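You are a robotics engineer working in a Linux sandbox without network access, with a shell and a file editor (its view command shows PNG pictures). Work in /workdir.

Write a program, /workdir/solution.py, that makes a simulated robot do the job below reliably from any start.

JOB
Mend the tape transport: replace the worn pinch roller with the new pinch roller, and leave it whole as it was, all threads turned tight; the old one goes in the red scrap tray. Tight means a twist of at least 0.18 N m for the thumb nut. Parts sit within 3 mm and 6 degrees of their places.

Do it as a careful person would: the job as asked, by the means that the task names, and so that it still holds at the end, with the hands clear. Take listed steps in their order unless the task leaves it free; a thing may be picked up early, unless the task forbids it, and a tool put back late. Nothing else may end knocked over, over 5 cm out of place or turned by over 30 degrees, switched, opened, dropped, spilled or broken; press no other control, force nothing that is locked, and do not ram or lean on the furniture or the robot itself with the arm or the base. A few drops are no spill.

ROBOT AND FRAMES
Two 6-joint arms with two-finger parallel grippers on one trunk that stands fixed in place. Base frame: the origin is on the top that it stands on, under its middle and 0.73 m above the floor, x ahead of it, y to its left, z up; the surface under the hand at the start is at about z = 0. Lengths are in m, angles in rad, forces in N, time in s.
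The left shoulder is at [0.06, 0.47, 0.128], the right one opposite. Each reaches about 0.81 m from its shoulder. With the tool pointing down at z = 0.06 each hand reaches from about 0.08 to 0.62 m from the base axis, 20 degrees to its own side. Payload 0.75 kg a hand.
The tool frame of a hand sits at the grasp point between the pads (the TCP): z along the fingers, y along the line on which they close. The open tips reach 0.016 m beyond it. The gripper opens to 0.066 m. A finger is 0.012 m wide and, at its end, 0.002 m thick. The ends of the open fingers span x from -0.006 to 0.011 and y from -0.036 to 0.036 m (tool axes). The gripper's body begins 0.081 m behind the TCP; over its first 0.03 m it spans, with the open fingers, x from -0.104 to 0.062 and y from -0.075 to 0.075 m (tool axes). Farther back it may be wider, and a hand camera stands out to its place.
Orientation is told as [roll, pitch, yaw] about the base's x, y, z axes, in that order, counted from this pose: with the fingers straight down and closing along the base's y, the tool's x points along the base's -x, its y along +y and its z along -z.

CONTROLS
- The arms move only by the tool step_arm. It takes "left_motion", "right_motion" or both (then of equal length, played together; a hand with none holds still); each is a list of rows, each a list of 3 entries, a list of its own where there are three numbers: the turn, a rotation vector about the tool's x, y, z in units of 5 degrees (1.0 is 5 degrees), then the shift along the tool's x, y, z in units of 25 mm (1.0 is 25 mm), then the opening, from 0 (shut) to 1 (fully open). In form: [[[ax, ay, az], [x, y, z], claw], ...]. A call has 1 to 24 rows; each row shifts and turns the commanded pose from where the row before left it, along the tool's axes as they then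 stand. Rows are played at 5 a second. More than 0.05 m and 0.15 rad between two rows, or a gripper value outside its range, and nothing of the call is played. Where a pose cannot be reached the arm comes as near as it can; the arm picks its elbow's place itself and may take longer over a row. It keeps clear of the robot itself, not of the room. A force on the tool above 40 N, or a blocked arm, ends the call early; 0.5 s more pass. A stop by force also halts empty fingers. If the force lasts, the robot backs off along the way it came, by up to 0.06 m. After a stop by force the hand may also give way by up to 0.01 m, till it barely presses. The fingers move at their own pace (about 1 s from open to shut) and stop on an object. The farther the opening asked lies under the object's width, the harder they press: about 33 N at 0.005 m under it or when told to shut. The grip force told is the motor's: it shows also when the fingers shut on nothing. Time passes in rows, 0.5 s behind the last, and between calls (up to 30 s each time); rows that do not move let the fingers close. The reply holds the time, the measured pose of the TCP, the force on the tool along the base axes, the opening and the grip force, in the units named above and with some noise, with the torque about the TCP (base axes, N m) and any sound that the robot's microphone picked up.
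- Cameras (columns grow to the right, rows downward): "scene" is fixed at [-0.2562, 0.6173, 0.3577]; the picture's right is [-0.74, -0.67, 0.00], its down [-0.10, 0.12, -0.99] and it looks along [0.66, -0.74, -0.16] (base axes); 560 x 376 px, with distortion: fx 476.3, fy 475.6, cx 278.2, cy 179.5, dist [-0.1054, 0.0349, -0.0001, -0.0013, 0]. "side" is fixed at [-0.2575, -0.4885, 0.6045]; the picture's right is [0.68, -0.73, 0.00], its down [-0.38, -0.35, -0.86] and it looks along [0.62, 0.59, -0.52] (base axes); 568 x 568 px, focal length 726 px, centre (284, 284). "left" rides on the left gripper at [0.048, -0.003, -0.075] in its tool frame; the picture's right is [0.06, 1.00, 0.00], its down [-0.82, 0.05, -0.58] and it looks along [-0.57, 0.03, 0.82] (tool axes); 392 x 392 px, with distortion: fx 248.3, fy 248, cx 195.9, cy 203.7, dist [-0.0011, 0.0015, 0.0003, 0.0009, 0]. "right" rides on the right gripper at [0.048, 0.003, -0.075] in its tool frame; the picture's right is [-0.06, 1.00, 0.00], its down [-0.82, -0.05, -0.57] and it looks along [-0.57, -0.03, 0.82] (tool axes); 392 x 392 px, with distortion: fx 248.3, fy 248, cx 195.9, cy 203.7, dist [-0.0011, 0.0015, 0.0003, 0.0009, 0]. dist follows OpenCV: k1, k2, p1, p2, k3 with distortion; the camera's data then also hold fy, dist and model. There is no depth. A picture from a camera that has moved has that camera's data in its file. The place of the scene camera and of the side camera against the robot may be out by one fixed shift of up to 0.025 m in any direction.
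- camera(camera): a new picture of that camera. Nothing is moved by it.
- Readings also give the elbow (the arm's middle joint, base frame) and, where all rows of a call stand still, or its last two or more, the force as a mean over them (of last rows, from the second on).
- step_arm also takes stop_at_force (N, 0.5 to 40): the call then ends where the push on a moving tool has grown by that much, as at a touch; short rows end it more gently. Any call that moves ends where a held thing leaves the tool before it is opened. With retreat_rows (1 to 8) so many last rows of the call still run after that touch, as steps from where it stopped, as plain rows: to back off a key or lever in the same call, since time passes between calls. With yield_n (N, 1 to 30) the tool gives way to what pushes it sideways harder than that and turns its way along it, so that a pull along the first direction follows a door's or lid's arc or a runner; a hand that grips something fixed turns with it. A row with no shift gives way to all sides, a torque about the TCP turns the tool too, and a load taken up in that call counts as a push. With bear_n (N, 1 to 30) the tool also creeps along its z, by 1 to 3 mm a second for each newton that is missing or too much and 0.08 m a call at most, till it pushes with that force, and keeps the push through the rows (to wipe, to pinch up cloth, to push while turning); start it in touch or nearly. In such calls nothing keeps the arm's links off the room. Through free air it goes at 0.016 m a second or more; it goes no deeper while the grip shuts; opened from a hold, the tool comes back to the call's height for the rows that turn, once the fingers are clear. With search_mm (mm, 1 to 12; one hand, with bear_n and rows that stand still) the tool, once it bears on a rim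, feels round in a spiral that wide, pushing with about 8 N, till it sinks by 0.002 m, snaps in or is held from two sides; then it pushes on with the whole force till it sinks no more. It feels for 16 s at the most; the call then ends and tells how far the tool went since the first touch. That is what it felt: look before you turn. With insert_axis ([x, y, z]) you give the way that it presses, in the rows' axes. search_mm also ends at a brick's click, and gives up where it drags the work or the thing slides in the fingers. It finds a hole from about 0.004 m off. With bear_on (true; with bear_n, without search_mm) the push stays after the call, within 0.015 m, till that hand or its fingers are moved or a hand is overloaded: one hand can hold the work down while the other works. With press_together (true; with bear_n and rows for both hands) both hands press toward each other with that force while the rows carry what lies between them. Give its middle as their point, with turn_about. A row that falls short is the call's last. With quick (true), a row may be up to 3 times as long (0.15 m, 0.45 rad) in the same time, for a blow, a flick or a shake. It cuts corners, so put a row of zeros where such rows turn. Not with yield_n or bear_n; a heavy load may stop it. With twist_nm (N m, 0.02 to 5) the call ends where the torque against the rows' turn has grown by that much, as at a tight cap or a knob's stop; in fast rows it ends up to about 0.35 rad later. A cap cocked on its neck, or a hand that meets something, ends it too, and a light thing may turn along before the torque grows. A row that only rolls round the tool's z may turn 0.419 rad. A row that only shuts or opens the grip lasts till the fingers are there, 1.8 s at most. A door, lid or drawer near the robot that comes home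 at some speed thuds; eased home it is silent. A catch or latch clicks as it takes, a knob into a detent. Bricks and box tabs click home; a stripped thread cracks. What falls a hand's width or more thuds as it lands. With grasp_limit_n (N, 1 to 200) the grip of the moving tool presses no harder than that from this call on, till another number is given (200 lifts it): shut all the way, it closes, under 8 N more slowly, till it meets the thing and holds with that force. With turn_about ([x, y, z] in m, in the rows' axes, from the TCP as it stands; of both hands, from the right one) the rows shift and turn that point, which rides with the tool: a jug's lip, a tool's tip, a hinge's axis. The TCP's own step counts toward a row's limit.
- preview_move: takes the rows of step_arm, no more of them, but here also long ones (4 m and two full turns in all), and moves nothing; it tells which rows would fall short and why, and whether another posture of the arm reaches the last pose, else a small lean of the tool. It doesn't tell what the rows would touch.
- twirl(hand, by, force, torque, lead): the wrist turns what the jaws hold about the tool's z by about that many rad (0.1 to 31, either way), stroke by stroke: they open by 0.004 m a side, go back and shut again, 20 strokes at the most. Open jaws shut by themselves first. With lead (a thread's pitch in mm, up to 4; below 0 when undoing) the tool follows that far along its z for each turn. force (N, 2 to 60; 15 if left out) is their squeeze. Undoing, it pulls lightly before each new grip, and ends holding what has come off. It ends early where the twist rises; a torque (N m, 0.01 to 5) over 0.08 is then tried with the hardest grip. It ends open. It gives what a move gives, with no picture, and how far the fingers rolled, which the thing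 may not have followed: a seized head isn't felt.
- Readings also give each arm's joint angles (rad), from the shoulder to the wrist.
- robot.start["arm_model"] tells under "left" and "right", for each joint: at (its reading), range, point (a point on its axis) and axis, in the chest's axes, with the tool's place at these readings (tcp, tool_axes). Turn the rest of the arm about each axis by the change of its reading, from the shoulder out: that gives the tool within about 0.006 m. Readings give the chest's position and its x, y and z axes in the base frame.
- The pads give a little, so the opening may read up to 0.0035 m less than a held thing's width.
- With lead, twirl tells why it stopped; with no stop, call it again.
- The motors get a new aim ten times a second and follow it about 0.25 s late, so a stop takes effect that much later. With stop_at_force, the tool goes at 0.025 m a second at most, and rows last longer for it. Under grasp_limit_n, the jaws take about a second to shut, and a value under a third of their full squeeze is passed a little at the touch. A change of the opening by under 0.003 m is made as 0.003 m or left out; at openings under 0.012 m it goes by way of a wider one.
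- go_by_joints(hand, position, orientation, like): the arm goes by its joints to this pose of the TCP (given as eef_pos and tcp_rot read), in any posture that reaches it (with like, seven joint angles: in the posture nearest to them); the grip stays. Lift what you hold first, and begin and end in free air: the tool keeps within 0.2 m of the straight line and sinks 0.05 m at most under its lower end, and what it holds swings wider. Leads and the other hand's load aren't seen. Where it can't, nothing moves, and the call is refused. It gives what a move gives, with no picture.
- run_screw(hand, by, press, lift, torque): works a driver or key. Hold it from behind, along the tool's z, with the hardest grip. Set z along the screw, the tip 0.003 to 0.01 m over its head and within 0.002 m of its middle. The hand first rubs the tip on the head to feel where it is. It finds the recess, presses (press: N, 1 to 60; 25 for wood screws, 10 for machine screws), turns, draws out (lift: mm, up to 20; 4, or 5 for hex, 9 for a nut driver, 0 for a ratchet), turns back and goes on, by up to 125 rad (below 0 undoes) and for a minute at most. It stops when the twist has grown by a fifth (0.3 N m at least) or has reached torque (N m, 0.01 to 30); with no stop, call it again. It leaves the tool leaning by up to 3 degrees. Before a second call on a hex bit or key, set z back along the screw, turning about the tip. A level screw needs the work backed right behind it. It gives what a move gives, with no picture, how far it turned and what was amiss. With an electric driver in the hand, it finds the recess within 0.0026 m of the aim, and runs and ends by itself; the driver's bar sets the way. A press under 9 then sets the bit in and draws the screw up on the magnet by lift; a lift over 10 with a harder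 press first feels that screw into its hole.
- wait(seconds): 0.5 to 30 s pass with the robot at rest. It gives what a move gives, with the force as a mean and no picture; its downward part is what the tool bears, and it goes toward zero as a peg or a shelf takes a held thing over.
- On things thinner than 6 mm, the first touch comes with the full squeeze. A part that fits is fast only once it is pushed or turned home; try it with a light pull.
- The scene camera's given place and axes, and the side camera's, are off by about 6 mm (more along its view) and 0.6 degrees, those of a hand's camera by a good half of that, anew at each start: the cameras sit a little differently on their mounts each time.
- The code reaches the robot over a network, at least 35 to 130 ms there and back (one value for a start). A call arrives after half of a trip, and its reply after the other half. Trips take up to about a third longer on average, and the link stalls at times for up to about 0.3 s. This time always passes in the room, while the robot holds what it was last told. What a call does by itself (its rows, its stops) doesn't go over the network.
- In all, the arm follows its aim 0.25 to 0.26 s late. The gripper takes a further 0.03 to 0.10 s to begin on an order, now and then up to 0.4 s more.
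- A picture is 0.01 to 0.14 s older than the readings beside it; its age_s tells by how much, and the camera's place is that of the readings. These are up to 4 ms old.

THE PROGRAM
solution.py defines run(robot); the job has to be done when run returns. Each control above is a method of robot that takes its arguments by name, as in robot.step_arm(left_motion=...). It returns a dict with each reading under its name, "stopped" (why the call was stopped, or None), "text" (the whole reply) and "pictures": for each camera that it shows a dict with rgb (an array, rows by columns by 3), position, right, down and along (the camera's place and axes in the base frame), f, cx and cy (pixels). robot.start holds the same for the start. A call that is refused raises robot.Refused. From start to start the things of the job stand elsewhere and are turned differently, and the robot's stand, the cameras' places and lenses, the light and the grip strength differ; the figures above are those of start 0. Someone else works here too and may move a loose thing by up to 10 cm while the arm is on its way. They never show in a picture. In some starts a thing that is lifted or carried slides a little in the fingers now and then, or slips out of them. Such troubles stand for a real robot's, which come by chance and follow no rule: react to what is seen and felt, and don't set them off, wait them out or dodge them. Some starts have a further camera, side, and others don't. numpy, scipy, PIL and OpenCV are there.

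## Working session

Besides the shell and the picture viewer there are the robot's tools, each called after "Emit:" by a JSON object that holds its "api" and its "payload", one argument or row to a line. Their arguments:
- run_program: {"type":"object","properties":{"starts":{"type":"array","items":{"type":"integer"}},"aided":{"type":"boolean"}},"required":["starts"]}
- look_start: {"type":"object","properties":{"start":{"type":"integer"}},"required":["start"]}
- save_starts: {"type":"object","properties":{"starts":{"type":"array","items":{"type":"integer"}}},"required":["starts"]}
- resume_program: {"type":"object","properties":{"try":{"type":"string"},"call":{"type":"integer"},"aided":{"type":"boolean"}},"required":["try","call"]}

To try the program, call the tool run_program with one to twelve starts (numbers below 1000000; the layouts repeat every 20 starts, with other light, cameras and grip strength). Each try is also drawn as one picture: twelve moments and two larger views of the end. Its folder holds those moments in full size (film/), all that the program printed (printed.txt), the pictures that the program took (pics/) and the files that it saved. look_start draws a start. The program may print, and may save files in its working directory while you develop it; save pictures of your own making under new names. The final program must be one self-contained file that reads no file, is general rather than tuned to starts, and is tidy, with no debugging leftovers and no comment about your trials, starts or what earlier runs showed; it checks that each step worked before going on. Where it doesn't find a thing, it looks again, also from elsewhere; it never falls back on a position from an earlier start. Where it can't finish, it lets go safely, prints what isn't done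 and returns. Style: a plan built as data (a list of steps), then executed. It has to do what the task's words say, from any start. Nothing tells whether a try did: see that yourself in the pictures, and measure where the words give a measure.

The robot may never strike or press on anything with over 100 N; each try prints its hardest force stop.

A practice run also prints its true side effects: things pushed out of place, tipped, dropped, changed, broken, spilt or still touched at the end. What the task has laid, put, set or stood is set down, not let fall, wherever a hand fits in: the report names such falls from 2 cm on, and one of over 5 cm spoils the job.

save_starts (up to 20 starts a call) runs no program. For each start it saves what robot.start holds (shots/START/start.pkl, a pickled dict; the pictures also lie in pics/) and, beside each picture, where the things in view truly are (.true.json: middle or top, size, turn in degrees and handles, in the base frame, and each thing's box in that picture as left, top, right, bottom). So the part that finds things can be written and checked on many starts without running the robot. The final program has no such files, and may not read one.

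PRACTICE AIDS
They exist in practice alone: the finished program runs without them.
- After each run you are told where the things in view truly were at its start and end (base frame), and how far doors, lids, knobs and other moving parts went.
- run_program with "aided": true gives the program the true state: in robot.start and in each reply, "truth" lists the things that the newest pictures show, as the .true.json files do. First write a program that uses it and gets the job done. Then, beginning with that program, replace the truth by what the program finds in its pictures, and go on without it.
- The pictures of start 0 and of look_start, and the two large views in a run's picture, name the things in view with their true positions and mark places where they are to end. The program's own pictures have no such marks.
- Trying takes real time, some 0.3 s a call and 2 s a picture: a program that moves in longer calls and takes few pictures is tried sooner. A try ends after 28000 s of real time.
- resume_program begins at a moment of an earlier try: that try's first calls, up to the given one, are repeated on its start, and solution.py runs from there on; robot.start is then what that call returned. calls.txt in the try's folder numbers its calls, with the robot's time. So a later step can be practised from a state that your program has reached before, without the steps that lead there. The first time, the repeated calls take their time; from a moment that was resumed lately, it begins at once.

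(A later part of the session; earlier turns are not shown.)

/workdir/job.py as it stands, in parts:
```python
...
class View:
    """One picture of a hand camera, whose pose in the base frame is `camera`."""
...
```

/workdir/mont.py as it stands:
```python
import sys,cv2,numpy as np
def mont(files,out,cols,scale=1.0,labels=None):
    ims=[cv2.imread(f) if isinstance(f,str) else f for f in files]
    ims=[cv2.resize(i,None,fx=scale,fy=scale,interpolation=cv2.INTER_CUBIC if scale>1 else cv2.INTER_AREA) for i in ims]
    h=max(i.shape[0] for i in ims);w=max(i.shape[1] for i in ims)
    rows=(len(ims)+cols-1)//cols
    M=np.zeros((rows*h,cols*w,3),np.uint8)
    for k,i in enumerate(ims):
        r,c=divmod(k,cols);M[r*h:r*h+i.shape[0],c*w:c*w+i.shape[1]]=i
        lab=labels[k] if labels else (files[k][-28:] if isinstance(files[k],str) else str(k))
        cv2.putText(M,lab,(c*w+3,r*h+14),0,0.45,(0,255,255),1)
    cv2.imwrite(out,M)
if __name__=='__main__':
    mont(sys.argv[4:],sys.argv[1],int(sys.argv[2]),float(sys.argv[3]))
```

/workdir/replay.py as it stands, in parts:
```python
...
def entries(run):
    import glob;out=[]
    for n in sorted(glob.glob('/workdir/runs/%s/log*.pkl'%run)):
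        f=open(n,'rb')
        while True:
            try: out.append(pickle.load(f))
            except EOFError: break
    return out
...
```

```bash
cd /workdir; sed -n 400,800p src/e_job.py
```

```text
        raise Trouble(f"the {part.name} cannot be gripped well")

    # putting on

    def height_of(self, part):
        """Height of the part's highest hole, in the deck's frame."""
        return carry(inv(self.deck.frame) @ part.frame, part.holes)[:, 2].max()

    def enter(self, arm, part):
        """Gets a held part onto its pins. Returns the tool's pose for each height of the part.

        It is poised on the arc on which the shoulder alone lowers it, so that no other joint can lead it astray.
        """
        def cost(spin):
            tool = self.deck.frame @ part.seat @ level(0, 0, 0, spin) @ inv(part.local)
            return self.effort(arm, tool, part.span, part)

        def aim(height, probe=(0, 0)):
            return self.deck.frame @ level(*(part.seat[:2, 3] + probe), height, spin) @ inv(part.local)

        def poised(probe):
            height = np.clip(self.height_of(part), top + 0.003, top + 0.007)
            return arm.true_pose(arm.dipped(entry - height, arm.reach(aim(entry, probe))))[0]

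        top, entry = part.entries[0], part.entries[-1]
        spin = min(AROUND if part.round else [0], key=cost)
        self.travel(arm, aim(top + 0.018))
        self.look_at_deck(arm)
        self.move(arm, (poised((0, 0)), 0.025), touching=True)
        for probe in PROBES:
            self.steer(arm, lambda: poised(probe), 0.0003 if part.round else 0.0005, 0.002)
            for _ in range(2):
                self.dip(arm, self.height_of(part) - entry + 0.006)
                self.look_at_deck(arm)
                if self.height_of(part) < entry - 0.003:
                    return aim
                if min(abs(self.height_of(part) - step) for step in part.entries) < 0.001:
                    break
            self.dip(arm, self.height_of(part) - top - 0.007)
            if not sits_well(part, 0.0025):
                break
        raise Trouble(f"the {part.name} does not go on")

    def dip(self, arm, depth):
        """Lowers the hand slowly by the shoulder alone; a depth below zero raises it."""
        count = int(abs(depth) / 0.003) + 1
        arm.play([arm.dipped(depth * min(1, step / count)) for step in range(1, count + 2)], touching=True)
        self.check_hold(arm)
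        self.world.shake_deck(0.0005)

    def lower(self, arm, part, aim):
        """Slides a held part down its pins, easing it where it jams."""
        seat, jams = part.seat[2, 3], 0
        while self.height_of(part) > seat + 0.003 and jams < 3:
            before = self.height_of(part)
            self.move(arm, (aim(max(before - 0.016, seat - 0.003)), 0.025), touching=True)
            self.world.shake_deck(0.0005)
            self.look_at_deck(arm)
            if self.height_of(part) > max(before - 0.006, seat + 0.003):
                jams += 1
                self.move(arm, (aim(self.height_of(part) + 0.002), 0.02), touching=True)

    def has_snapped(self):
        return any("snap" in sound for sound in self.sounds)

    def press(self, arm, part):
        """Presses on a part with the shut fingers, harder and harder till it snaps home."""
        local = min((part.seat @ hand(0, 0, part.height + TIP, yaw) @ pose((-0.004, 0, 0)) for yaw in AROUND),
                    key=lambda local: self.effort(arm, self.deck.frame @ local, 0, part))
        self.travel(arm, raised(self.deck.frame @ local, 0.025), 0)
        self.steer(arm, lambda: raised(self.deck.frame @ local, 0.014), 0.0007, 0.003)
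        goal = self.deck.frame @ local
        self.move(arm, (raised(goal, 0.003), 0.012), touching=True)
        for force in range(9, 40, 5):
            joints = arm.reach(raised(goal, arm.frame[2, 3] - goal[2, 3] - 0.002))
            if not arm.play([joints] * 3, touching=True, force=-force) or self.has_snapped():
                break
        self.world.shake_deck(0.001)
        self.move(arm, (raised(arm.frame, 0.04), 0.06), opening=0.04)

    # nuts

    def reach_nut(self, nut):
        """Returns the arm for a nut on its stud, with its fingers round it."""
        arm = self.arm_for(nut.frame)
        if norm((inv(arm.frame) @ nut.frame)[:3, 3] - (0, 0, TIP + nut.tips)) > 0.012:
            self.surround(arm, nut, lead=0)
        return arm

    def wind_back(self, arm, nut, wrist, follow=0.6, lead=0.0):
        """Opens, turns the wrist back and centres the fingers on the nut, which they follow up its stud."""
        height = nut.tips + TIP + follow * PITCH * np.clip(nut.turns_out, 0, THREAD_TURNS)

        def aim(lead):
            x, y, z = (self.deck.frame @ nut.seat)[:3, 3]
            return hand(x, y, z + height, yaw_of(arm.frame)) @ pose((-lead, 0, 0))

        joints = arm.rolled(arm.wrist, arm.reach(aim(0)))
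        if not arm.play([arm.joints, nut.width + 0.01, joints, arm.rolled(wrist, joints)]):
            raise Trouble(f"the {arm.side} arm was hindered: {arm.hindrance}")
        self.world.shake_deck(0.0004)
        self.steer(arm, lambda: aim(lead), 0.0009, 0.002)

    def turn_nut(self, arm, nut, wrist, **options):
        """Grips the nut on its stud and turns the wrist to this angle. Returns whether it got there."""
        before, joints = arm.wrist, arm.joints
        arm.play([nut.width - 0.007, joints, arm.rolled(wrist, joints)], touching=True, **options)
        self.count_turns(arm, nut, before)
        return not arm.hindrance

    def twist_nut(self, arm, nut, angle):
        """Turns the gripped nut a little tighter. Returns the torque beyond what the wrist shows when idle."""
        before = arm.wrist
        arm.twist(angle)
        self.count_turns(arm, nut, before)
        return arm.torque - np.mean(self.idle_torques[arm.side])

    @staticmethod
    def count_turns(arm, nut, wrist_before):
        nut.turns_out += (arm.wrist - wrist_before) / TURN
        if abs(arm.opening - nut.width) > 0.004:
            raise Trouble(f"the fingers lost the {nut.name}")

    def comes_off(self, arm, nut):
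        """Tries the gripped nut with a light pull. If it comes, the hand holds it."""
        nut.put(raised(self.deck.frame @ nut.seat, PITCH * THREAD_TURNS), arm)
        if self.draw(arm, 0.005, 3):
            nut.turns_out = THREAD_TURNS
            return True
        nut.carrier, nut.local = self.deck, nut.seat
        return False

    def run_down(self, arm, nut):
        """Turns the nut down its stud till it binds, feeling its way over the last part."""
        while nut.turns_out > -3:
            self.wind_back(arm, nut, STROKE)
            free = np.clip(TURN * (nut.turns_out - 0.35), 0, 2 * STROKE)
            if not self.turn_nut(arm, nut, STROKE - free, twist_nm=0.25):
                return
            if free > STROKE and arm.torque < 0.3:
                self.idle_torques[arm.side].append(arm.torque)
            for angle in [0.0] + [0.12] * int((arm.wrist + STROKE) / 0.12):
                if self.twist_nut(arm, nut, angle) > BINDS and self.twist_nut(arm, nut, 0.0) > BINDS:
                    return
        raise Trouble(f"the {nut.name} turns without getting tight")

    def firm_up(self, arm, nut):
        """Takes the nut deeper between the pads and twists it step by step. Returns whether it got tight."""
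        self.wind_back(arm, nut, np.clip(arm.wrist, 1 - STROKE, STROKE), lead=0.003)
        self.turn_nut(arm, nut, arm.wrist)
        torques = [0.0] * 6
        for _ in range(18):
            torques.append(self.twist_nut(arm, nut, 0.025 if max(torques[-2:]) < TIGHT else 0.008))
            if np.mean(torques[-3:]) > TIGHT or np.mean(torques[-6:]) > HOLDS:
                return True
        return False

    # steps

    def find_transport(self):
        views = [(arm, None) for arm in self.arms.values()]
        views += [(arm, hand(0.24, share * arm.pivots[0, 1], 0.27))
                  for share in (0.3, 0.6) for arm in self.arms.values()]
        for arm, tool in views:
            if tool is not None:
                self.travel(arm, tool, FULL_OPENING)
            if self.world.find_deck(arm.picture(), arm, with_board=True):
                break
        else:
            raise Trouble("the transport is not to be found")
        for arm in reversed(self.arms_for()):
            toward = np.sign(arm.pivots[0, 1] - self.deck.frame[1, 3])
            for tool in (hand(-0.1, toward * 0.2, 0.23), hand(-0.04, toward * 0.16, 0.19, -toward * 1.3)):
                self.travel(arm, self.deck.frame @ tool, FULL_OPENING)
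                self.look(arm)
            if not arm.acquainted:
                raise Trouble(f"the {arm.side} camera does not see the transport")

    def find_loose(self, name):
        self.seek(self.parts.get(name, self.tray))

    def unscrew(self, name):
        nut = self.parts[name]
        if nut.carrier is not self.deck:
            return
        arm, nut.untouched = self.reach_nut(nut), False
        for _ in range(12):
            last = nut.turns_out + 2 * STROKE / TURN > THREAD_TURNS + 0.3
            self.wind_back(arm, nut, -STROKE, follow=1.0 if last else 0.6)
            self.turn_nut(arm, nut, STROKE)
            if last and self.comes_off(arm, nut):
                return self.lift(arm, nut, True)
        raise Trouble(f"the {name} does not come off")

    def lay_aside(self, name):
        part = self.parts[name]
        if part.carrier is not self.board or self.world.floor_under(part, part.frame[:3, 3]) > BOARD_TOP + 0.002:
            self.park(self.fetch(part), part)

    def pull_off(self, name, cap_name):
        """The smooth cap gives the pads too little hold, so it rides off on the rubber roller under it."""
        roller, cap = self.parts[name], self.parts[cap_name]
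        if roller.carrier is self.deck:
            arm = self.arm_for(roller.frame)
            self.surround(arm, roller, lead=0.004)
            self.close_on(arm, roller)
            if cap.carrier is self.deck:
                cap.carrier, cap.local, cap.untouched = roller, level(0, 0, roller.height), False
            if not self.draw(arm, 0.010, 30):
                roller.carrier, roller.local = self.deck, roller.seat
                raise Trouble(f"the {cap_name} does not come loose")
            self.lift(arm, roller, True)
        if self.holder_of(roller):
            self.park(roller.carrier, roller, self.arm_for(self.tray.frame))
        if cap.carrier is roller:
            cap.put(cap.frame, self.board)
            self.spot(cap)
        self.lay_aside(cap_name)
        self.lay_aside(name)
        self.sounds.clear()

    def is_seated(self, part):
        return part.carrier is self.deck and part.local[2, 3] < part.seat[2, 3] + 0.003

    def put_on(self, name):
        part = self.parts[name]
        if self.is_seated(part):
            return
        arm = self.bring(part, self.deck.frame @ part.seat)
        self.lower(arm, part, self.enter(arm, part))
        self.let_go(arm, part, self.deck)
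        if not self.inspect(arm, part, 0.003):
            raise Trouble(f"the {name} is not in its place")

    def push_home(self, name):
        self.put_on(name)
        part = self.parts[name]
        arm = self.arm_for(part.frame)
        for _ in range(3):
            if not self.has_snapped():
                self.press(arm, part)
        if not (self.has_snapped() or self.inspect(arm, part, 0.0005)):
            raise Trouble(f"the {name} is not home")

    def is_in_tray(self, part):
        place = carry(inv(self.tray.frame) @ part.frame, part.centre)
        return part.carrier is self.board and np.abs(place).max() < 0.026

    def scrap(self, name):
        part = self.parts[name]
        if self.is_in_tray(part):
            return
        arm = self.bring(part, self.tray.frame)
        view = next(self.look_around(arm, self.tray.frame[:3, 3]))
        if not (self.world.refit(view, self.tray) or self.world.find(view, self.tray, self.tray.frame[:3, 3], 0.2)):
            self.park(arm, part)
            self.seek(self.tray)
            raise Trouble("the scrap tray was not where it had been")
        if arm.stretch(self.tray.frame) > FULL_STRETCH + 0.01:
            raise Trouble("the scrap tray is out of reach")
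        self.set_down(arm, part, lambda: self.tray.frame @ level(0, 0, TRAY_FLOOR), self.tray)
        if not self.is_in_tray(part):
            raise Trouble(f"the {name} is not in the tray")

    def start_nut(self, name):
        """Sets the nut on its stud and turns it till the thread has taken it."""
        nut = self.parts[name]
        if nut.carrier is not self.deck:
            self.enter(self.bring(nut, self.deck.frame @ nut.seat), nut)
            nut.carrier, nut.local, nut.turns_out = self.deck, nut.seat, THREAD_TURNS
        arm = self.reach_nut(nut)
        for _ in range(3):
            if nut.turns_out > THREAD_TURNS - 1.5:
                self.wind_back(arm, nut, STROKE, follow=0.5)
                self.turn_nut(arm, nut, -STROKE, force=-6)
        if self.comes_off(arm, nut):
            raise Trouble(f"the thread did not take the {name}")

    def tighten(self, name):
        nut = self.parts[name]
        if nut.carrier is not self.deck:
            self.start_nut(name)
        arm = self.reach_nut(nut)
        for _ in range(4):
            self.run_down(arm, nut)
            if self.firm_up(arm, nut):
                self.let_go(arm, nut, self.deck)
                if not self.inspect(arm, nut, 0.002):
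                    raise Trouble(f"the {name} is stuck above its seat")
                return
        raise Trouble(f"the {name} does not get tight")

    def clear_hands(self):
        for arm in self.arms.values():
            self.rest(arm)

    # running

    def recover(self, names):
        """Frees the hands from where a step broke off, keeping what they hold, and looks how things stand."""
        for arm in self.arms.values():
            if arm.side in self.resting:
                continue
            if not self.world.held_by(arm):
                arm.play([arm.joints, min(FULL_OPENING, arm.opening + 0.012)], touching=True)
            self.move(arm, (raised(arm.frame, max(0.01, 0.18 - arm.frame[2, 3])), 0.05))
            self.world.shake_deck(0.002)
            if self.look(arm).puzzling:
                views = self.look_around(arm, self.deck.frame[:3, 3])
                if not any(not view.puzzling or self.world.find_deck(view, arm, with_board=False) for view in views):
                    raise Trouble("the transport is not to be found")
        for part in [self.parts[name] for name in names if name in self.parts]:
            if part.carrier is self.deck and not part.untouched:
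                self.inspect(self.arm_for(part.frame), part, 0.002)
            if part.astray:
                self.spot(part)

    def attempt(self, step, *names):
        """Does one step, trying again from another side after trouble. Returns whether it got done."""
        for again, yaw in enumerate(FAVOURED_YAWS):
            self.favoured_yaw = yaw
            try:
                if again:
                    self.recover(names)
                step(self, *names)
                return True
            except (Trouble, np.linalg.LinAlgError) as trouble:
                print(f"{' '.join((step.__name__, *names))}: {trouble}")
        return False

    def give_up(self):
        for arm in self.arms.values():
            part = self.world.held_by(arm)
            if part:
                self.park(arm, part)
        self.clear_hands()


PLAN = [
    (Job.find_transport,),
    (Job.find_loose, "scrap tray"),
    (Job.find_loose, "new roller"),
    (Job.unscrew, "left nut"),
    (Job.lay_aside, "left nut"),
    (Job.unscrew, "right nut"),
    (Job.lay_aside, "right nut"),
    (Job.lay_aside, "cover"),
    (Job.lay_aside, "left spacer"),
    (Job.lay_aside, "right spacer"),
    (Job.lay_aside, "shield"),
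    (Job.pull_off, "worn roller", "cap"),
    (Job.put_on, "new roller"),
    (Job.put_on, "cap"),
    (Job.push_home, "cap"),
    (Job.scrap, "worn roller"),
    (Job.put_on, "shield"),
    (Job.put_on, "right spacer"),
    (Job.put_on, "left spacer"),
    (Job.put_on, "cover"),
    (Job.start_nut, "right nut"),
    (Job.tighten, "right nut"),
    (Job.start_nut, "left nut"),
    (Job.tighten, "left nut"),
    (Job.clear_hands,),
]


def run(robot):
    job = Job(robot)
    for number, step in enumerate(PLAN):
        if not job.attempt(*step):
            job.attempt(Job.give_up)
            print("Not done:", "; ".join(" ".join((action.__name__, *names)) for action, *names in PLAN[number:]))
            return
    print("The new pinch roller is in, the transport is whole and the worn roller lies in the scrap tray.")
```

```bash
cd /workdir; cat harness.py inject.py lg.sh pic.py replay.py; cat solution.py; ls runs | tail -30
```

```text
"""development wrapper round job.py: logs calls, fits and truth; pickles the state at each step"""
import sys,os,pickle,shutil,time,traceback,copy,glob
sys.path.insert(0,'/workdir')
import numpy as np, job
from job import *
np.set_printoptions(precision=1,suppress=True,linewidth=220)
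TRUE={'cover':'head cover','shield':'head shield','cap':'roller cap','worn roller':'worn pinch roller','new roller':'new pinch roller','left nut':'thumb nut','right nut':'thumb nut','left spacer':'cover spacer','right spacer':'cover spacer','scrap tray':'red scrap tray','tape transport':'tape transport'}
class Log:
    def __init__(s,robot,first=0,out='log.txt'):
        s.robot=robot;s.start=robot.start;s.Refused=robot.Refused;s.out=open(out,'w');s.f=open('log_00.pkl','wb') if out=='log.txt' else None;s.k=0
        s.n=first;s.t=robot.start.get('t',0);s.T=robot.start.get('truth',[]);s.dump('start',{},robot.start);s.depth=0;s.last=robot.start
    def dump(s,*e):
        if s.f:
            pickle.dump(e,s.f);s.f.flush()
            if s.f.tell()>30e6: s.k+=1;s.f=open('log_%02d.pkl'%s.k,'wb')
    def __getattr__(s,n):
        if n.startswith('__'): raise AttributeError(n)
        def f(**k):
            r=getattr(s.robot,n)(**k);s.n+=1;s.t=r.get('t',s.t);s.T=r.get('truth',s.T);s.dump(n,k,r)
            if n!='camera': s.last=r
            odd=[l for l in r.get('text','').split('\n') if 'heard' in l or 'stopped' in l or 'short' in l]
            if odd: s.say('!!',*odd)
            return r
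        return f
    def say(s,*a): print('c%d t%.0f %s'%(s.n,s.t,' '*s.depth),*a,file=s.out,flush=True)
    def truth(s,body):
        c=[t for t in s.T if t['name']==TRUE.get(body.name) and 'centre' in t]
        if not c: return '-'
        t=min(c,key=lambda t:norm(np.array(t['centre'])-body.frame[:3,3]))
        return '(%d %d foot %d yaw %d tilt %d)'%(*np.round(np.array(t['centre'][:2])*1e3),round(t['foot_top_z'][0]*1e3),t['yaw'],t['tilt'])
L=None;J=None;STEP=-1;VIEWS=[]
def short(x):
    if isinstance(x,(Body,)): return x.name
    if isinstance(x,Arm): return x.side[0].upper()
    if isinstance(x,(float,np.floating)): return '%.4g'%x
    if isinstance(x,(str,int,bool,np.bool_)) or x is None: return str(x)
    return '.'
def trace(cls,name,after=None,enter=True):
    old=getattr(cls,name)
    def f(self,*a,**k):
        if enter: L.say(name,*map(short,a))
        L.depth+=1
        try: r=old(self,*a,**k)
        except Trouble as e:
            if not getattr(e,'told',0): L.say('TROUBLE',e);e.told=1
            raise
        finally: L.depth-=1
        if after: after(self,r,*a,**k)
        return r
    f.__name__=name;setattr(cls,name,f)
def mm(f): return f[:3,3]*1e3
def install():
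    for n in 'surround close_on take set_down let_go park bring fetch enter press spot seek recover lift inspect comes_off run_down firm_up write_off look_closely confirm dip'.split():
        if hasattr(Job,n): trace(Job,n)
    def scene(self,fit,view,arm,tries,*a): self._fit=fit;self._tries=tries
    trace(World,'fit_scene',scene,False)
    def look(self,view,arm):
        f=self._fit;del self._fit;rel=inv(self.board.frame)@self.deck.frame
        L.say('look',arm.side[0],'sup %.2f b%d d%d/%d'%(f.support,f.hits[f.owners==1].sum(),f.hits[f.owners==2].sum(),(f.owners==2).sum()),'WIDE'*(self._tries>1),'PUZZLING'*bool(view.puzzling),'tool',mm(inv(self.deck.frame)@arm.frame),'w%.2f'%arm.wrist,'deck',mm(rel)[:2],'%.1f'%np.degrees(yaw_of(rel)),L.truth(self.deck))
    trace(World,'look',look,False)
    def loc(self,fit,body,*a,**k): L.fit=fit
    trace(View,'locate',loc,False)
    def held(self,r,view,arm,part):
        L.say('held',part.name,r,'sup %.2f/%d'%(L.fit.support,len(L.fit.hits)),'local',mm(part.local),'tilt %.1f'%np.degrees(np.arccos(np.clip(-part.local[2,2],-1,1))),'at',mm(inv(self.deck.frame)@part.frame),'%.1f'%np.degrees(tilt_of(inv(self.deck.frame)@part.frame)),'open %.1f'%(arm.opening*1e3),L.truth(part))
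    trace(World,'refit_held',held,False)
    def acc(self,r,view,thing,fits,*a):
        L.say('accept',thing.name,r,[(round(float(f.support),2),int(f.hits.sum())) for f in sorted(fits,key=lambda f:-f.merit)[:3]],mm(thing.frame),'up %.2f'%thing.frame[2,2],getattr(thing.carrier,'name','-')[:5],L.truth(thing))
    trace(World,'accept',acc,False)
    trace(World,'gap_to_seat',lambda self,r,view,part:L.say('gap',part.name,r if r is None else round(r*1e3,1),'sup %.2f/%d'%(L.fit.support,len(L.fit.hits)),L.truth(part)),False)
    trace(Job,'turn_nut',lambda self,r,arm,nut,*a,**k:L.say('turned',r,'out %.3f'%nut.turns_out,'w %.3f'%arm.wrist,'tz',arm.torque,'open %.1f'%(arm.opening*1e3)),False)
    trace(Job,'twist_nut',lambda self,r,arm,nut,a:L.say('twist %.3f'%a,'out %.3f'%nut.turns_out,'w %.3f'%arm.wrist,'strain Nm %.2f'%(arm.strain[5]*10.4),'tz',arm.torque,'net %.2f'%r,'open %.1f'%(arm.opening*1e3)),False)
    def played(arm,r,track,touching=False,**k):
        if touching: L.say('touch',r,'tool',mm(inv(J.deck.frame)@arm.frame),'F',*L.last[arm.side+'_contact_force'],'open %.1f'%(arm.opening*1e3),*['%s=%s'%e for e in k.items()])
    trace(Arm,'play',played,False)
def save(i):
    for a in J.arms.values(): a.robot=None
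    pickle.dump((L.n,J),open('state_%02d.pkl'%i,'wb'))
    for a in J.arms.values(): a.robot=L
def upgrade(J):
    for n,p in make_parts().items():
        q=J.parts[n]
        for k,v in vars(p).items():
            if k in('shapes','tint','entries','width','tips','span','face','centre') or not hasattr(q,k): setattr(q,k,v)
    for k,v in vars(World(J.arms)).items():
        if not hasattr(J.world,k): setattr(J.world,k,v)
def main(robot,state=None,first=0,last=99,experiment=None,call=0):
    global L,J,STEP
    shutil.copy(job.__file__,'job_used.py');L=Log(robot,call);install()
    try:
        if state is None: J=Job(L)
        else:
            L.n,J=pickle.load(open('/workdir/runs/%s/state_%02d.pkl'%(state,first),'rb'))
            for a in J.arms.values(): a.robot=L
            upgrade(J)
        if experiment: experiment(J,L)
        for i,step in list(enumerate(PLAN))[first:last]:
            STEP=i;save(i);L.say('=== STEP',i,step[0].__name__,*step[1:])
            if not J.attempt(*step): print('FAILED at',i);J.attempt(Job.give_up);return
        save(last if last<99 else len(PLAN));print('DONE')
    except Exception:
        L.say(traceback.format_exc());print(traceback.format_exc()[-400:])
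"""practice experiments: lets go of a part after a lift, to try the program's own recovery"""
import os,re,numpy as np,harness as H
from job import *
def drops(plan):
    "plan: {(step,name):(dx,dy,dz,lean)}"
    old=Job.lift
    def lift(self,arm,part,*a):
        old(self,arm,part,*a);key=(H.STEP,part.name)
        if key in plan:
            dx,dy,dz,lean=plan.pop(key);H.L.say('INJECT drop',part.name,dx,dy,dz,lean)
            self.move(arm,(pose((dx,dy,dz))@arm.frame@pitched(lean),.08))
            arm.play([arm.joints,min(FULL_OPENING,part.width+.008),arm.joints,0.],touching=True)
            if arm.opening>part.width-.004: arm.play([0.],touching=True)
            self.check_hold(arm)
    Job.lift=lift
def grips(series):
    old=Job.take;done=[]
    def take(self,arm,part):
        if part.name=='cap' and not done:
            done.append(1);self.surround(arm,part);yaw=yaw_of(arm.frame)
            for tips,lead,side in series:
                goal=lambda:hand(*(part.frame[:3,3]+(0,0,tips*1e-3+TIP)),yaw)@pose((-lead*1e-3,side*1e-3,0))
                self.steer(arm,goal,.0007,.0006,part);H.L.say('INJECT grip',tips,lead,side,H.mm(inv(arm.frame)@part.frame))
                arm.play([0.,arm.joints,arm.joints],touching=True)
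                if abs(arm.opening-part.width)>.002: raise Trouble('ejected')
                self.world.look(arm);arm.play([arm.joints,part.span],touching=True)
        old(self,arm,part)
    Job.take=take
def start(): return int(re.search(r'start(\d+)',os.getcwd()).group(1))
def r015(J,L):
    s=start()
    D={21:{(13,'cap'):(-.01,0,.05,.6),(17,'right spacer'):(0,0,.05,.6),(22,'left nut'):(0,0,.07,.6)},
       22:{(12,'new roller'):(0,0,.05,.6),(16,'shield'):(0,0,.04,0),(19,'cover'):(0,0,.04,0),(20,'right nut'):(0,0,.05,-.7)},
       23:{(3,'left nut'):(.006,.005,.02,0),(8,'left spacer'):(-.008,0,.01,0),(13,'cap'):(-.01,0,.07,-.7)},
       37:{(7,'cover'):(.005,0,.005,0),(10,'shield'):(-.005,0,.005,0),(15,'worn roller'):(0,0,.05,.6)},
       38:{(11,'worn roller'):(-.01,0,.02,0),(22,'left nut'):(0,0,.09,0)},
       31:{(5,'right nut'):(-.03,0,.03,0),(9,'right spacer'):(-.04,0,.02,0),(18,'left spacer'):(0,0,.1,0)}}
    if s in D: drops(D[s])
    if s==26: grips([(t,3,0) for t in(1.5,2.5,3.5,4.5,5.5,6.5,7.5)])
    if s==28: grips([(2.5,3,2),(2.5,3,-3),(2.5,1,0),(2.5,5,0),(2.5,-1,0),(2.5,7,0),(2.5,-3,0),(2.5,9,0)])
# lg.sh RUN from to : compact log between calls
awk -v a=$2 -v b=$3 '{n=substr($1,2)+0; if(n>=a&&n<=b)print}' runs/$1/log.txt | grep -v "^c[0-9]* t[0-9]* *\(bring\|fetch\|take\|lift\|let_go\)" | sed 's/ deck \[.*//; s/  */ /g; s/; the commanded.*//; s/ (the readings.*//; s/ (left hand)//; s/ True//; s/^\(c[0-9]*\) t[0-9]*/\1/' | cut -c1-170
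"python3 pic.py RUN first_call cols scale crop(x0,y0,x1,y1 or -) calls..."
import sys,cv2,numpy as np
from replay import entries
from mont import mont
run,first,cols,k,crop=sys.argv[1],int(sys.argv[2]),int(sys.argv[3]),float(sys.argv[4]),sys.argv[5]
E=entries(run);ims=[];lab=[]
for c in sys.argv[6:]:
    i=int(c)-first
    while E[i][0]!='camera': i-=1
    im=E[i][2]['pictures'][E[i][1]['camera']]['rgb'][::-1,::-1,::-1]
    if crop!='-': x0,y0,x1,y1=map(int,crop.split(','));im=im[y0:y1,x0:x1]
    ims.append(np.uint8(255*(im/255.)**.75));lab.append(str(i+first))
mont(ims,'v/a.png',cols,k,lab)
"""feeds a logged run through the code that made it. from replay import *; go(run, state, first, last, call)"""
import sys,os,pickle,importlib.util,numpy as np
def entries(run):
    import glob;out=[]
    for n in sorted(glob.glob('/workdir/runs/%s/log*.pkl'%run)):
        f=open(n,'rb')
        while True:
            try: out.append(pickle.load(f))
            except EOFError: break
    return out
def use(run):
    spec=importlib.util.spec_from_file_location('job','/workdir/runs/%s/job_used.py'%run);m=importlib.util.module_from_spec(spec);sys.modules['job']=m;spec.loader.exec_module(m);return m
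class End(BaseException): pass
class Replay:
    class Refused(Exception): pass
    def __init__(s,run): s.E=entries(run);s.start=s.E[0][2];s.i=0
    def __getattr__(s,n):
        if n.startswith('__'): raise AttributeError(n)
        def f(**k):
            s.i+=1
            if s.i>=len(s.E): raise End()
            assert s.E[s.i][0]==n,(s.i,n,s.E[s.i][0]);s.args=k;return s.E[s.i][2]
        return f
def go(run,*a,**k):
    import harness;os.makedirs('/tmp/rp',exist_ok=True);os.chdir('/tmp/rp')
    try: harness.main(Replay(run),*a,**k)
    except End: pass
    os.chdir('/workdir')
import sys
sys.path.insert(0,'/workdir')
import harness,inject
def run(robot): harness.main(robot,experiment=inject.r015)
013_start18
013_start2
013_start3
013_start5
013_start7
013_start8
014_start10
014_start11
014_start12
014_start13
014_start14
014_start15
014_start16
014_start19
014_start4
014_start5
014_start7
014_start9
015_start20
015_start21
015_start22
015_start23
015_start26
015_start28
015_start29
015_start31
015_start33
015_start36
015_start37
015_start38
```

```bash
cd /workdir; sh lg.sh 015_start20 780 830 | head -70; python3 pic.py 015_start20 0 4 1.0 - 794 797 799 801 804 807 810 813
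```

```text
c780 touch tool [-91.9 169.5 29.1] F 5.1 -2.3 0.2 open 26.7
c782 look l sup 0.88 b7 d7/9 tool [-91.4 171.1 53.5] w-2.57
c782 held left nut sup 0.84/62 local [-1.7 -0.1 8.1] tilt 130.3 at [-97.5 167.5 49.2] 2.8 open 26.7 (238 258 foot 34 yaw -27 tilt 180)
c782 park L left nut
c782 set_down L left nut .
c786 look l sup 1.00 b8 d16/16 tool [-121.4 149.9 45.4] w0.91
c786 held left nut sup 0.79/62 local [-1.7 -0.1 8.1] tilt 130.3 at [-123.1 146.8 38. ] 87.6 open 26.7 (209 232 foot 15 yaw 153 tilt 95)
c787 touch tool [-122.2 148.7 33.1] F 1.5 1.2 13.0 open 26.7
c788 touch tool [-122.4 148.8 32.7] F 2.8 -1.0 4.2 open 39.6
c789 spot left nut
c789 look_closely L left nut
c791 look l sup 0.95 b39 d39/43 tool [-127.1 136.1 90.9] w2.29
c791 accept left nut [(0.93, 75), (0.93, 75), (0.93, 75)] [221.5 239.3 22.6] up 0.00 board (210 232 foot 3 yaw 150 tilt 90)
c791 confirm left nut
c791 look_closely L left nut
c793 look l sup 0.95 b38 d36/40 tool [-124.4 142.9 92.4] w2.27
c793 accept left nut [(0.94, 76), (0.94, 76), (0.93, 75)] [221.5 239.2 22.6] up 0.00 board (210 232 foot 3 yaw 150 tilt 90)
c793 look_closely L left nut 1.6
c796 look l sup 1.00 b15 d12/12 tool [-123.6 140.8 92.8] w-2.47
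c796 accept left nut [(0.87, 74)] [221.1 239. 22.4] up 0.00 board (210 232 foot 3 yaw 150 tilt 90)
c796 spot left nut .
c796 look_closely L left nut
c799 look l sup 0.91 b38 d35/42 tool [-126.3 139.8 92.8] w2.27
c799 accept left nut [(0.93, 75)] [221.4 239.3 22.4] up 0.00 board (210 232 foot 3 yaw 150 tilt 90)
c799 surround L left nut
c801 look l sup 0.83 b37 d11/14 tool [-128.3 130.9 56.6] w2.59
c801 accept left nut False [(0.99, 68)] [221.4 239.2 22.5] up 0.00 board (210 232 foot 3 yaw 150 tilt 90)
c801 accept left nut False [(0.99, 68)] [221.4 239.2 22.5] up 0.00 board (210 232 foot 3 yaw 150 tilt 90)
c801 TROUBLE the left nut is not where it was
c801 recover .
c802 touch tool [-128.6 130.7 57.1] F -1.4 7.4 3.0 open 51.5
c804 look l sup 1.00 b46 d0/0 tool [-128.8 131. 178.2] w2.41
c804 spot left nut .
c804 look_closely L left nut
c807 look l sup 0.97 b46 d141/146 tool [-126.7 139.4 92.1] w-0.38
c807 accept left nut [(0.78, 67)] [221.7 238.9 22.4] up 0.00 board (210 232 foot 3 yaw 150 tilt 90)
c807 surround L left nut
c810 look l sup 0.83 b35 d10/11 tool [-131.5 131.1 55.7] w2.60
c810 accept left nut False [(0.99, 68)] [221.8 238.9 22.5] up 0.00 board (210 232 foot 3 yaw 150 tilt 90)
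c810 accept left nut False [(1.0, 69)] [221.8 238.9 22.5] up 0.00 board (210 232 foot 3 yaw 150 tilt 90)
c810 TROUBLE the left nut is not where it was
c810 recover .
c811 touch tool [-131.7 131.4 56.3] F -2.8 11.6 0.4 open 51.5
c813 look l sup 1.00 b46 d0/0 tool [-131.8 130.1 178.7] w2.41
c813 spot left nut .
c813 look_closely L left nut
c817 look l sup 1.00 b24 d9/9 tool [-126.1 140.4 91.5] w-2.98
c817 accept left nut [(0.99, 82)] [221.3 239.1 22.3] up 0.00 board (210 232 foot 3 yaw 150 tilt 90)
c817 surround L left nut
c821 look l sup 0.79 b36 d10/12 tool [-130.6 129.9 56. ] w2.60
c821 accept left nut False [(0.97, 67)] [221.4 239.1 22.3] up 0.00 board (210 232 foot 3 yaw 150 tilt 90)
c821 accept left nut False [(0.97, 67)] [221.4 239.1 22.3] up 0.00 board (210 232 foot 3 yaw 150 tilt 90)
c821 TROUBLE the left nut is not where it was
c821 recover .
c822 touch tool [-131. 129.9 56.9] F -2.2 9.4 2.1 open 51.5
c824 look l sup 1.00 b47 d3/3 tool [-130.9 128.7 178.6] w2.40
c824 spot left nut .
c824 look_closely L left nut
c827 look l sup 0.97 b25 d51/53 tool [-125.2 141.1 92.9] w-1.43
c827 accept left nut [(0.81, 70)] [221.2 239.5 22.4] up 0.00 board (210 232 foot 3 yaw 150 tilt 90)
c827 surround L left nut
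```

View /workdir/v/a.png

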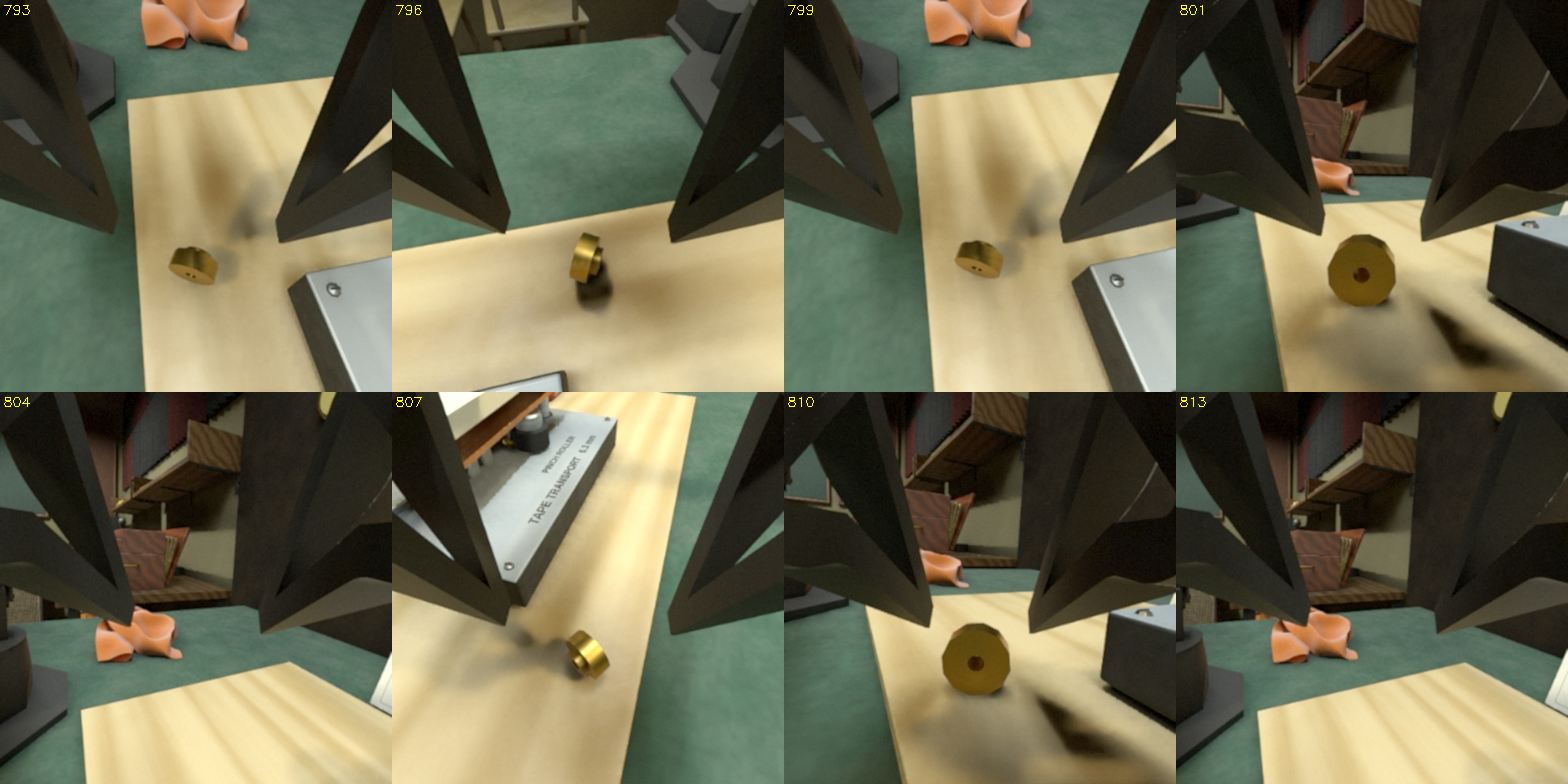

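```bash
cd /workdir; export OMP_NUM_THREADS=1; cat > t_col2.py <<'E'
import sys,pickle,numpy as np
from replay import entries
from job import *
run=sys.argv[1];E=entries(run)
def ratio(c,px,boardpx):
    v=View(E[c][2]['pictures'][E[c][1]['camera']]);im=v.rgb[::-1,::-1].astype(float)
    a=np.median(im[px[1]-4:px[1]+4,px[0]-4:px[0]+4].reshape(-1,3),0);b=np.median(im[boardpx[1]-9:boardpx[1]+9,boardpx[0]-9:boardpx[0]+9].reshape(-1,3),0)
    r=np.log((a+3)/(b+3));print(c,a,b,(r[[0,2]]-r[1]).round(2),r[1].round(2))
ratio(801,(205,275),(300,260));ratio(810,(212,268),(300,250))
E
python3 t_col2.py 015_start20; for r in 21 22 38; do echo == $r; grep -n "not where it was" runs/015_start$r/log.txt | head -3; grep -B3 -m1 "TROUBLE the \(cap\|right nut\) is not where" runs/015_start$r/log.txt | cut -c1-200; done
```

```text
801 [75. 50.  5.] [204. 180. 119.] [ 0.26 -1.49] -1.24
810 [76. 52.  5.] [226. 204. 140.] [ 0.26 -1.56] -1.33
== 21
411:c423 t751      TROUBLE the cap is not where it was
426:c431 t768      TROUBLE the cap is not where it was
451:c444 t819      TROUBLE the cap is not where it was
c423 t751      look l sup 0.94 b15 d212/227   tool [-78.7  27.3 103.9] w1.98 deck [-0.3  0.1] -0.1 (335 90 foot 9 yaw -90 tilt 0)
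c423 t751      accept cap False [(0.21, 17)] [268.4 115.6  72.4] up -0.01 board (208 57 foot 4 yaw 163 tilt 83)
c423 t751      accept cap False [(0.28, 22)] [268.4 115.6  72.4] up -0.01 board (208 57 foot 4 yaw 163 tilt 83)
c423 t751      TROUBLE the cap is not where it was
== 22
519:c526 t717      TROUBLE the shield is not where it was
579:c561 t764      TROUBLE the shield is not where it was
911:c804 t1099      TROUBLE the right nut is not where it was
c804 t1099      look r sup 1.00 b21 d0/0   tool [ -75.1 -248.9   51.8] w-2.74 deck [0.5 0.2] -0.2 (335 40 foot 9 yaw -90 tilt 0)
c804 t1099      accept right nut False [(0.65, 55)] [ 264.5 -213.4   23.2] up -1.00 board (260 -215 foot 9 yaw 16 tilt 180)
c804 t1099      accept right nut False [(0.66, 56)] [ 264.5 -213.4   23.2] up -1.00 board (260 -215 foot 9 yaw 16 tilt 180)
c804 t1099      TROUBLE the right nut is not where it was
== 38
279:c308 t604     TROUBLE the cap is not where it was
293:c317 t623     TROUBLE the cap is not where it was
308:c327 t652     TROUBLE the cap is not where it was
c308 t604     look l sup 0.86 b5 d173/201   tool [-79.9 -52.9  94.1] w1.88 deck [-0.4 -0.1] -0.0 (335 40 foot 9 yaw -90 tilt 0)
c308 t604     accept cap False [(0.42, 34)] [267.9 -11.6  56.7] up -0.00 board (244 34 foot 4 yaw -89 tilt 83)
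c308 t604     accept cap False [(0.47, 37)] [267.9 -11.6  56.7] up -0.00 board (244 34 foot 4 yaw -89 tilt 83)
c308 t604     TROUBLE the cap is not where it was
```

```bash
cd /workdir; grep -n INJECT runs/015_start21/log.txt | head; sh lg.sh 015_start21 385 425 | head -60; python3 pic.py 015_start21 0 4 1.0 - 405 408 411 414 417 420 423 426
```

```text
328:c361 t551     INJECT drop cap -0.01 0 0.05 0.6
c386 look l sup 1.00 b49 d0/0 tool [-219.1 79.8 43.1] w2.77
c386 accept cap [(0.96, 51)] [120.2 171.8 11. ] up -1.00 board (121 173 foot 0 yaw 41 tilt 180)
c389 look l sup 1.00 b43 d0/0 tool [-216.9 77.2 20.5] w2.79
c394 close_on L cap
c395 touch tool [-217.4 78.7 21.3] F -0.8 -7.2 0.3 open 22.5
c397 look l sup 0.93 b24 d2/4 tool [-217.1 78.8 46.7] w2.77
c397 held cap sup 0.97/32 local [4.3 0.2 9.5] tilt 132.8 at [-215.1 82.4 37. ] 0.5 open 22.5 (121 173 foot 25 yaw 41 tilt 180)
c397 park L cap
c397 set_down L cap .
c401 look l sup 1.00 b7 d26/26 tool [-130. -45.5 42.8] w-0.27
c401 held cap sup 0.88/32 local [4.3 0.2 9.5] tilt 132.8 at [-129.9 -36.3 37.8] 84.6 open 22.5 (205 59 foot 21 yaw -165 tilt 95)
c403 touch tool [-127.2 -44.3 27.6] F 4.9 -22.5 14.0 open 22.5
c404 touch tool [-127.8 -44. 26.2] F -0.3 0.1 3.2 open 36.5
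c405 spot cap
c405 look_closely L cap
c408 look l sup 0.99 b45 d128/130 tool [-125.4 -31.5 95.3] w2.55
c408 accept cap [(0.68, 48), (0.71, 37), (0.65, 46)] [323.9 154.9 73. ] up 0.00 board (208 57 foot 4 yaw 163 tilt 83)
c408 confirm cap
c408 look_closely L cap
c410 look l sup 0.92 b40 d211/232 tool [-16.6 68.6 140.8] w2.18
c410 accept cap False [(0.64, 34), (0.61, 43), (0.79, 22)] [323.9 154.9 73. ] up 0.00 board (208 57 foot 4 yaw 163 tilt 83)
c410 accept cap [(0.68, 48), (0.71, 37), (0.65, 46)] [255.4 163.4 54.6] up 0.41 board (208 57 foot 4 yaw 163 tilt 83)
c410 confirm cap
c410 look_closely L cap
c412 look l sup 0.94 b19 d77/83 tool [-75.8 74.8 125.7] w2.31
c412 accept cap [(0.9, 64), (0.86, 61), (0.79, 56)] [267.5 122.2 72.7] up -0.00 board (208 57 foot 4 yaw 163 tilt 83)
c412 look_closely L cap 1.6
c415 look l sup 0.93 b17 d106/115 tool [-72.7 34. 141.4] w-2.36
c415 accept cap False [(0.26, 14)] [267.5 122.2 72.7] up -0.00 board (208 57 foot 4 yaw 163 tilt 83)
c415 accept cap False [(0.34, 18)] [267.5 122.2 72.7] up -0.00 board (208 57 foot 4 yaw 163 tilt 83)
c415 look_closely L cap 1.6
c417 look l sup 0.91 b49 d108/124 tool [-70.4 33.8 141.7] w-0.79
c417 accept cap False [(0.72, 38)] [267.5 122.2 72.7] up -0.00 board (208 57 foot 4 yaw 163 tilt 83)
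c417 accept cap [(0.72, 38)] [270.8 118.6 72.5] up -0.00 board (208 57 foot 4 yaw 163 tilt 83)
c417 spot cap .
c417 look_closely L cap
c420 look l sup 0.90 b25 d139/157 tool [-70.5 30.4 142.5] w2.35
c420 accept cap [(0.89, 62)] [268.4 115.5 72.4] up -0.01 board (208 57 foot 4 yaw 163 tilt 83)
c420 surround L cap
c423 look l sup 0.94 b15 d212/227 tool [-78.7 27.3 103.9] w1.98
c423 accept cap False [(0.21, 17)] [268.4 115.6 72.4] up -0.01 board (208 57 foot 4 yaw 163 tilt 83)
c423 accept cap False [(0.28, 22)] [268.4 115.6 72.4] up -0.01 board (208 57 foot 4 yaw 163 tilt 83)
c423 TROUBLE the cap is not where it was
c423 recover .
c424 touch tool [-78.2 27.6 103.7] F 0.8 -3.0 4.6 open 48.0
```

View /workdir/v/a.png

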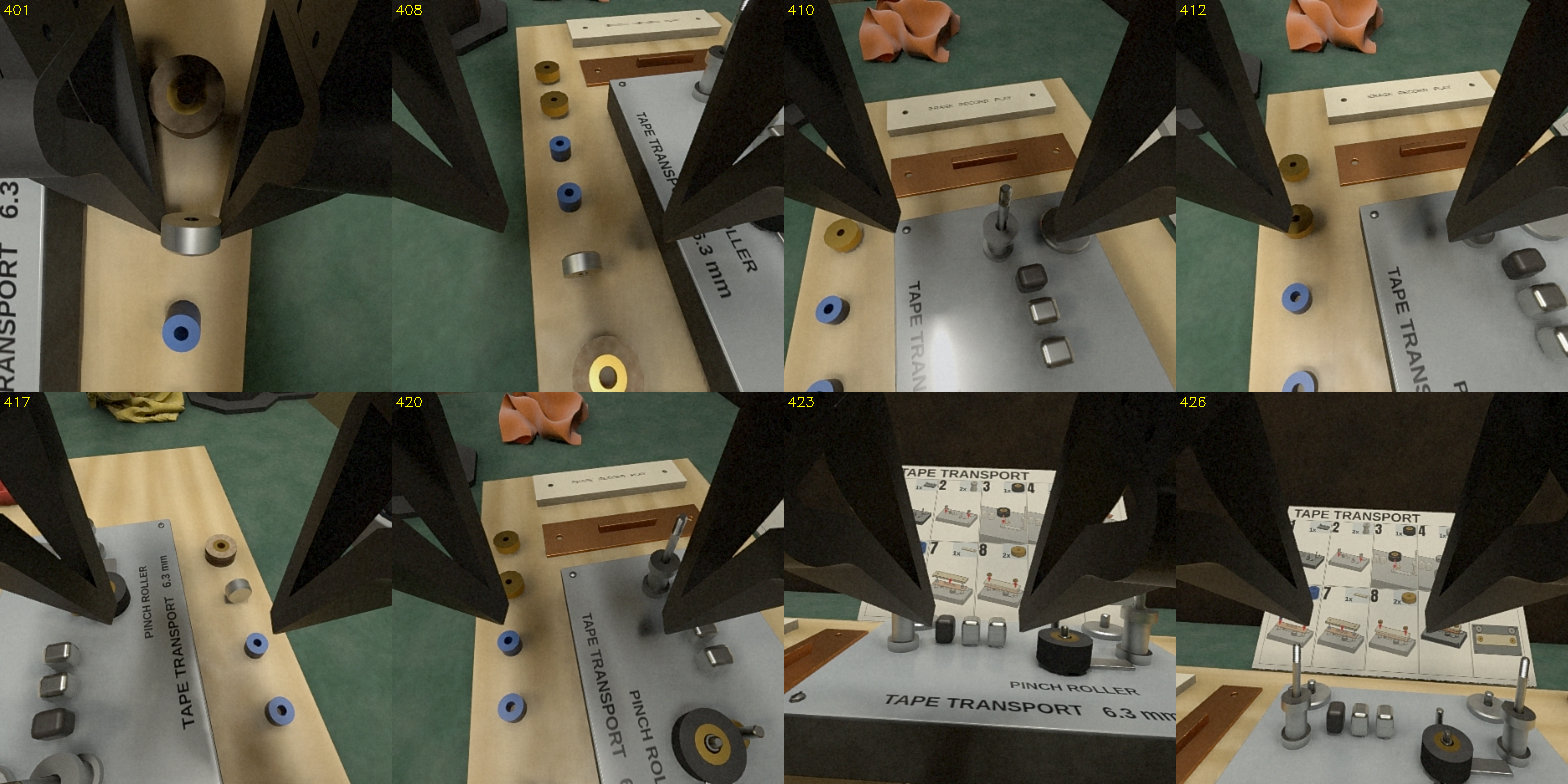

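```bash
cd /workdir; grep INJECT runs/015_start38/log.txt | head; sh lg.sh 015_start38 255 308 | grep -v "look l\|look r\|look_closely" | head -50; python3 pic.py 015_start38 0 4 1.0 - 268 275 282 290 296 300 304 308
```

```text
c256 t421  INJECT drop worn roller -0.01 0 0.02 0
c256 held worn roller sup 0.91/32 local [ 4.4 0.1 18.9] tilt 0.1 at [-14.5 -26.2 80.2] 0.3 open 32.7 (320 14 foot 80 yaw -90 tilt 0)
c256 INJECT drop worn roller -0.01 0 0.02 0
c258 touch tool [-18.9 -26.6 125. ] F 6.3 -11.7 0.4 open 0.0
c258 write_off worn roller
c258 recover .
c259 touch tool [-19.7 -26.9 125.5] F 4.0 -5.4 -3.9 open 12.0
c261 spot worn roller
c263 accept worn roller [(0.99, 93), (0.99, 93), (0.61, 60)] [268.8 17.2 44.9] up 1.00 board (272 17 foot 45 yaw -102 tilt 180)
c263 confirm worn roller
c265 accept worn roller [(1.0, 94), (1.0, 94), (1.0, 94)] [268.7 17.3 44.8] up 1.00 board (272 17 foot 45 yaw -102 tilt 180)
c268 accept worn roller [(0.94, 88)] [268.8 17.1 44.8] up 1.00 board (272 17 foot 45 yaw -102 tilt 180)
c268 spot cap
c272 accept cap [(1.0, 30), (0.68, 52), (0.84, 27)] [244. 34.9 20.6] up -0.00 board (244 34 foot 4 yaw -89 tilt 83)
c272 confirm cap
c274 accept cap [(0.73, 53), (0.75, 40), (0.85, 33)] [268.6 64.6 41.8] up 0.97 board (244 34 foot 4 yaw -89 tilt 83)
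c278 accept cap False [(0.4, 30)] [268.6 64.6 41.8] up 0.97 board (244 34 foot 4 yaw -89 tilt 83)
c278 accept cap False [(0.45, 33)] [268.6 64.6 41.8] up 0.97 board (244 34 foot 4 yaw -89 tilt 83)
c281 accept cap False [(0.38, 28)] [268.6 64.6 41.8] up 0.97 board (244 34 foot 4 yaw -89 tilt 83)
c281 accept cap False [(0.45, 34)] [268.6 64.6 41.8] up 0.97 board (244 34 foot 4 yaw -89 tilt 83)
c281 accept cap [(1.0, 30), (0.68, 52), (0.84, 27)] [240.9 25.7 37.1] up 0.00 board (244 34 foot 4 yaw -89 tilt 83)
c281 confirm cap
c284 accept cap [(0.85, 45), (0.79, 42), (0.64, 34)] [245.5 34.1 21.9] up 0.08 board (244 34 foot 4 yaw -89 tilt 83)
c288 accept cap False [(0.9, 9)] [245.6 34.1 21.9] up 0.08 board (244 34 foot 4 yaw -89 tilt 83)
c288 accept cap False [(0.9, 9)] [245.6 34.1 21.9] up 0.08 board (244 34 foot 4 yaw -89 tilt 83)
c291 accept cap False [(0.44, 21)] [245.5 34. 21.9] up 0.08 board (244 34 foot 4 yaw -89 tilt 83)
c291 accept cap False [(0.59, 29)] [245.5 34. 21.9] up 0.08 board (244 34 foot 4 yaw -89 tilt 83)
c294 accept cap [(0.87, 62), (0.94, 50), (0.91, 48)] [262.7 -15.2 56.7] up -0.00 board (244 34 foot 4 yaw -89 tilt 83)
c294 confirm cap
c296 accept cap [(0.81, 57), (0.82, 58), (0.79, 55)] [266. -16.3 56.6] up -0.00 board (244 34 foot 4 yaw -89 tilt 83)
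c299 accept cap False [(0.32, 17)] [266. -16.4 56.6] up -0.00 board (244 34 foot 4 yaw -89 tilt 83)
c299 accept cap False [(0.62, 33)] [266. -16.4 56.6] up -0.00 board (244 34 foot 4 yaw -89 tilt 83)
c302 accept cap False [(0.49, 26)] [266. -16.4 56.6] up -0.00 board (244 34 foot 4 yaw -89 tilt 83)
c302 accept cap [(0.77, 34)] [271.4 -9.5 56.7] up -0.00 board (244 34 foot 4 yaw -89 tilt 83)
c302 spot cap
c305 accept cap [(0.79, 56)] [268. -11.6 56.8] up -0.00 board (244 34 foot 4 yaw -89 tilt 83)
c305 surround L cap
c308 accept cap False [(0.42, 34)] [267.9 -11.6 56.7] up -0.00 board (244 34 foot 4 yaw -89 tilt 83)
c308 accept cap False [(0.47, 37)] [267.9 -11.6 56.7] up -0.00 board (244 34 foot 4 yaw -89 tilt 83)
c308 TROUBLE the cap is not where it was
c308 recover .
```

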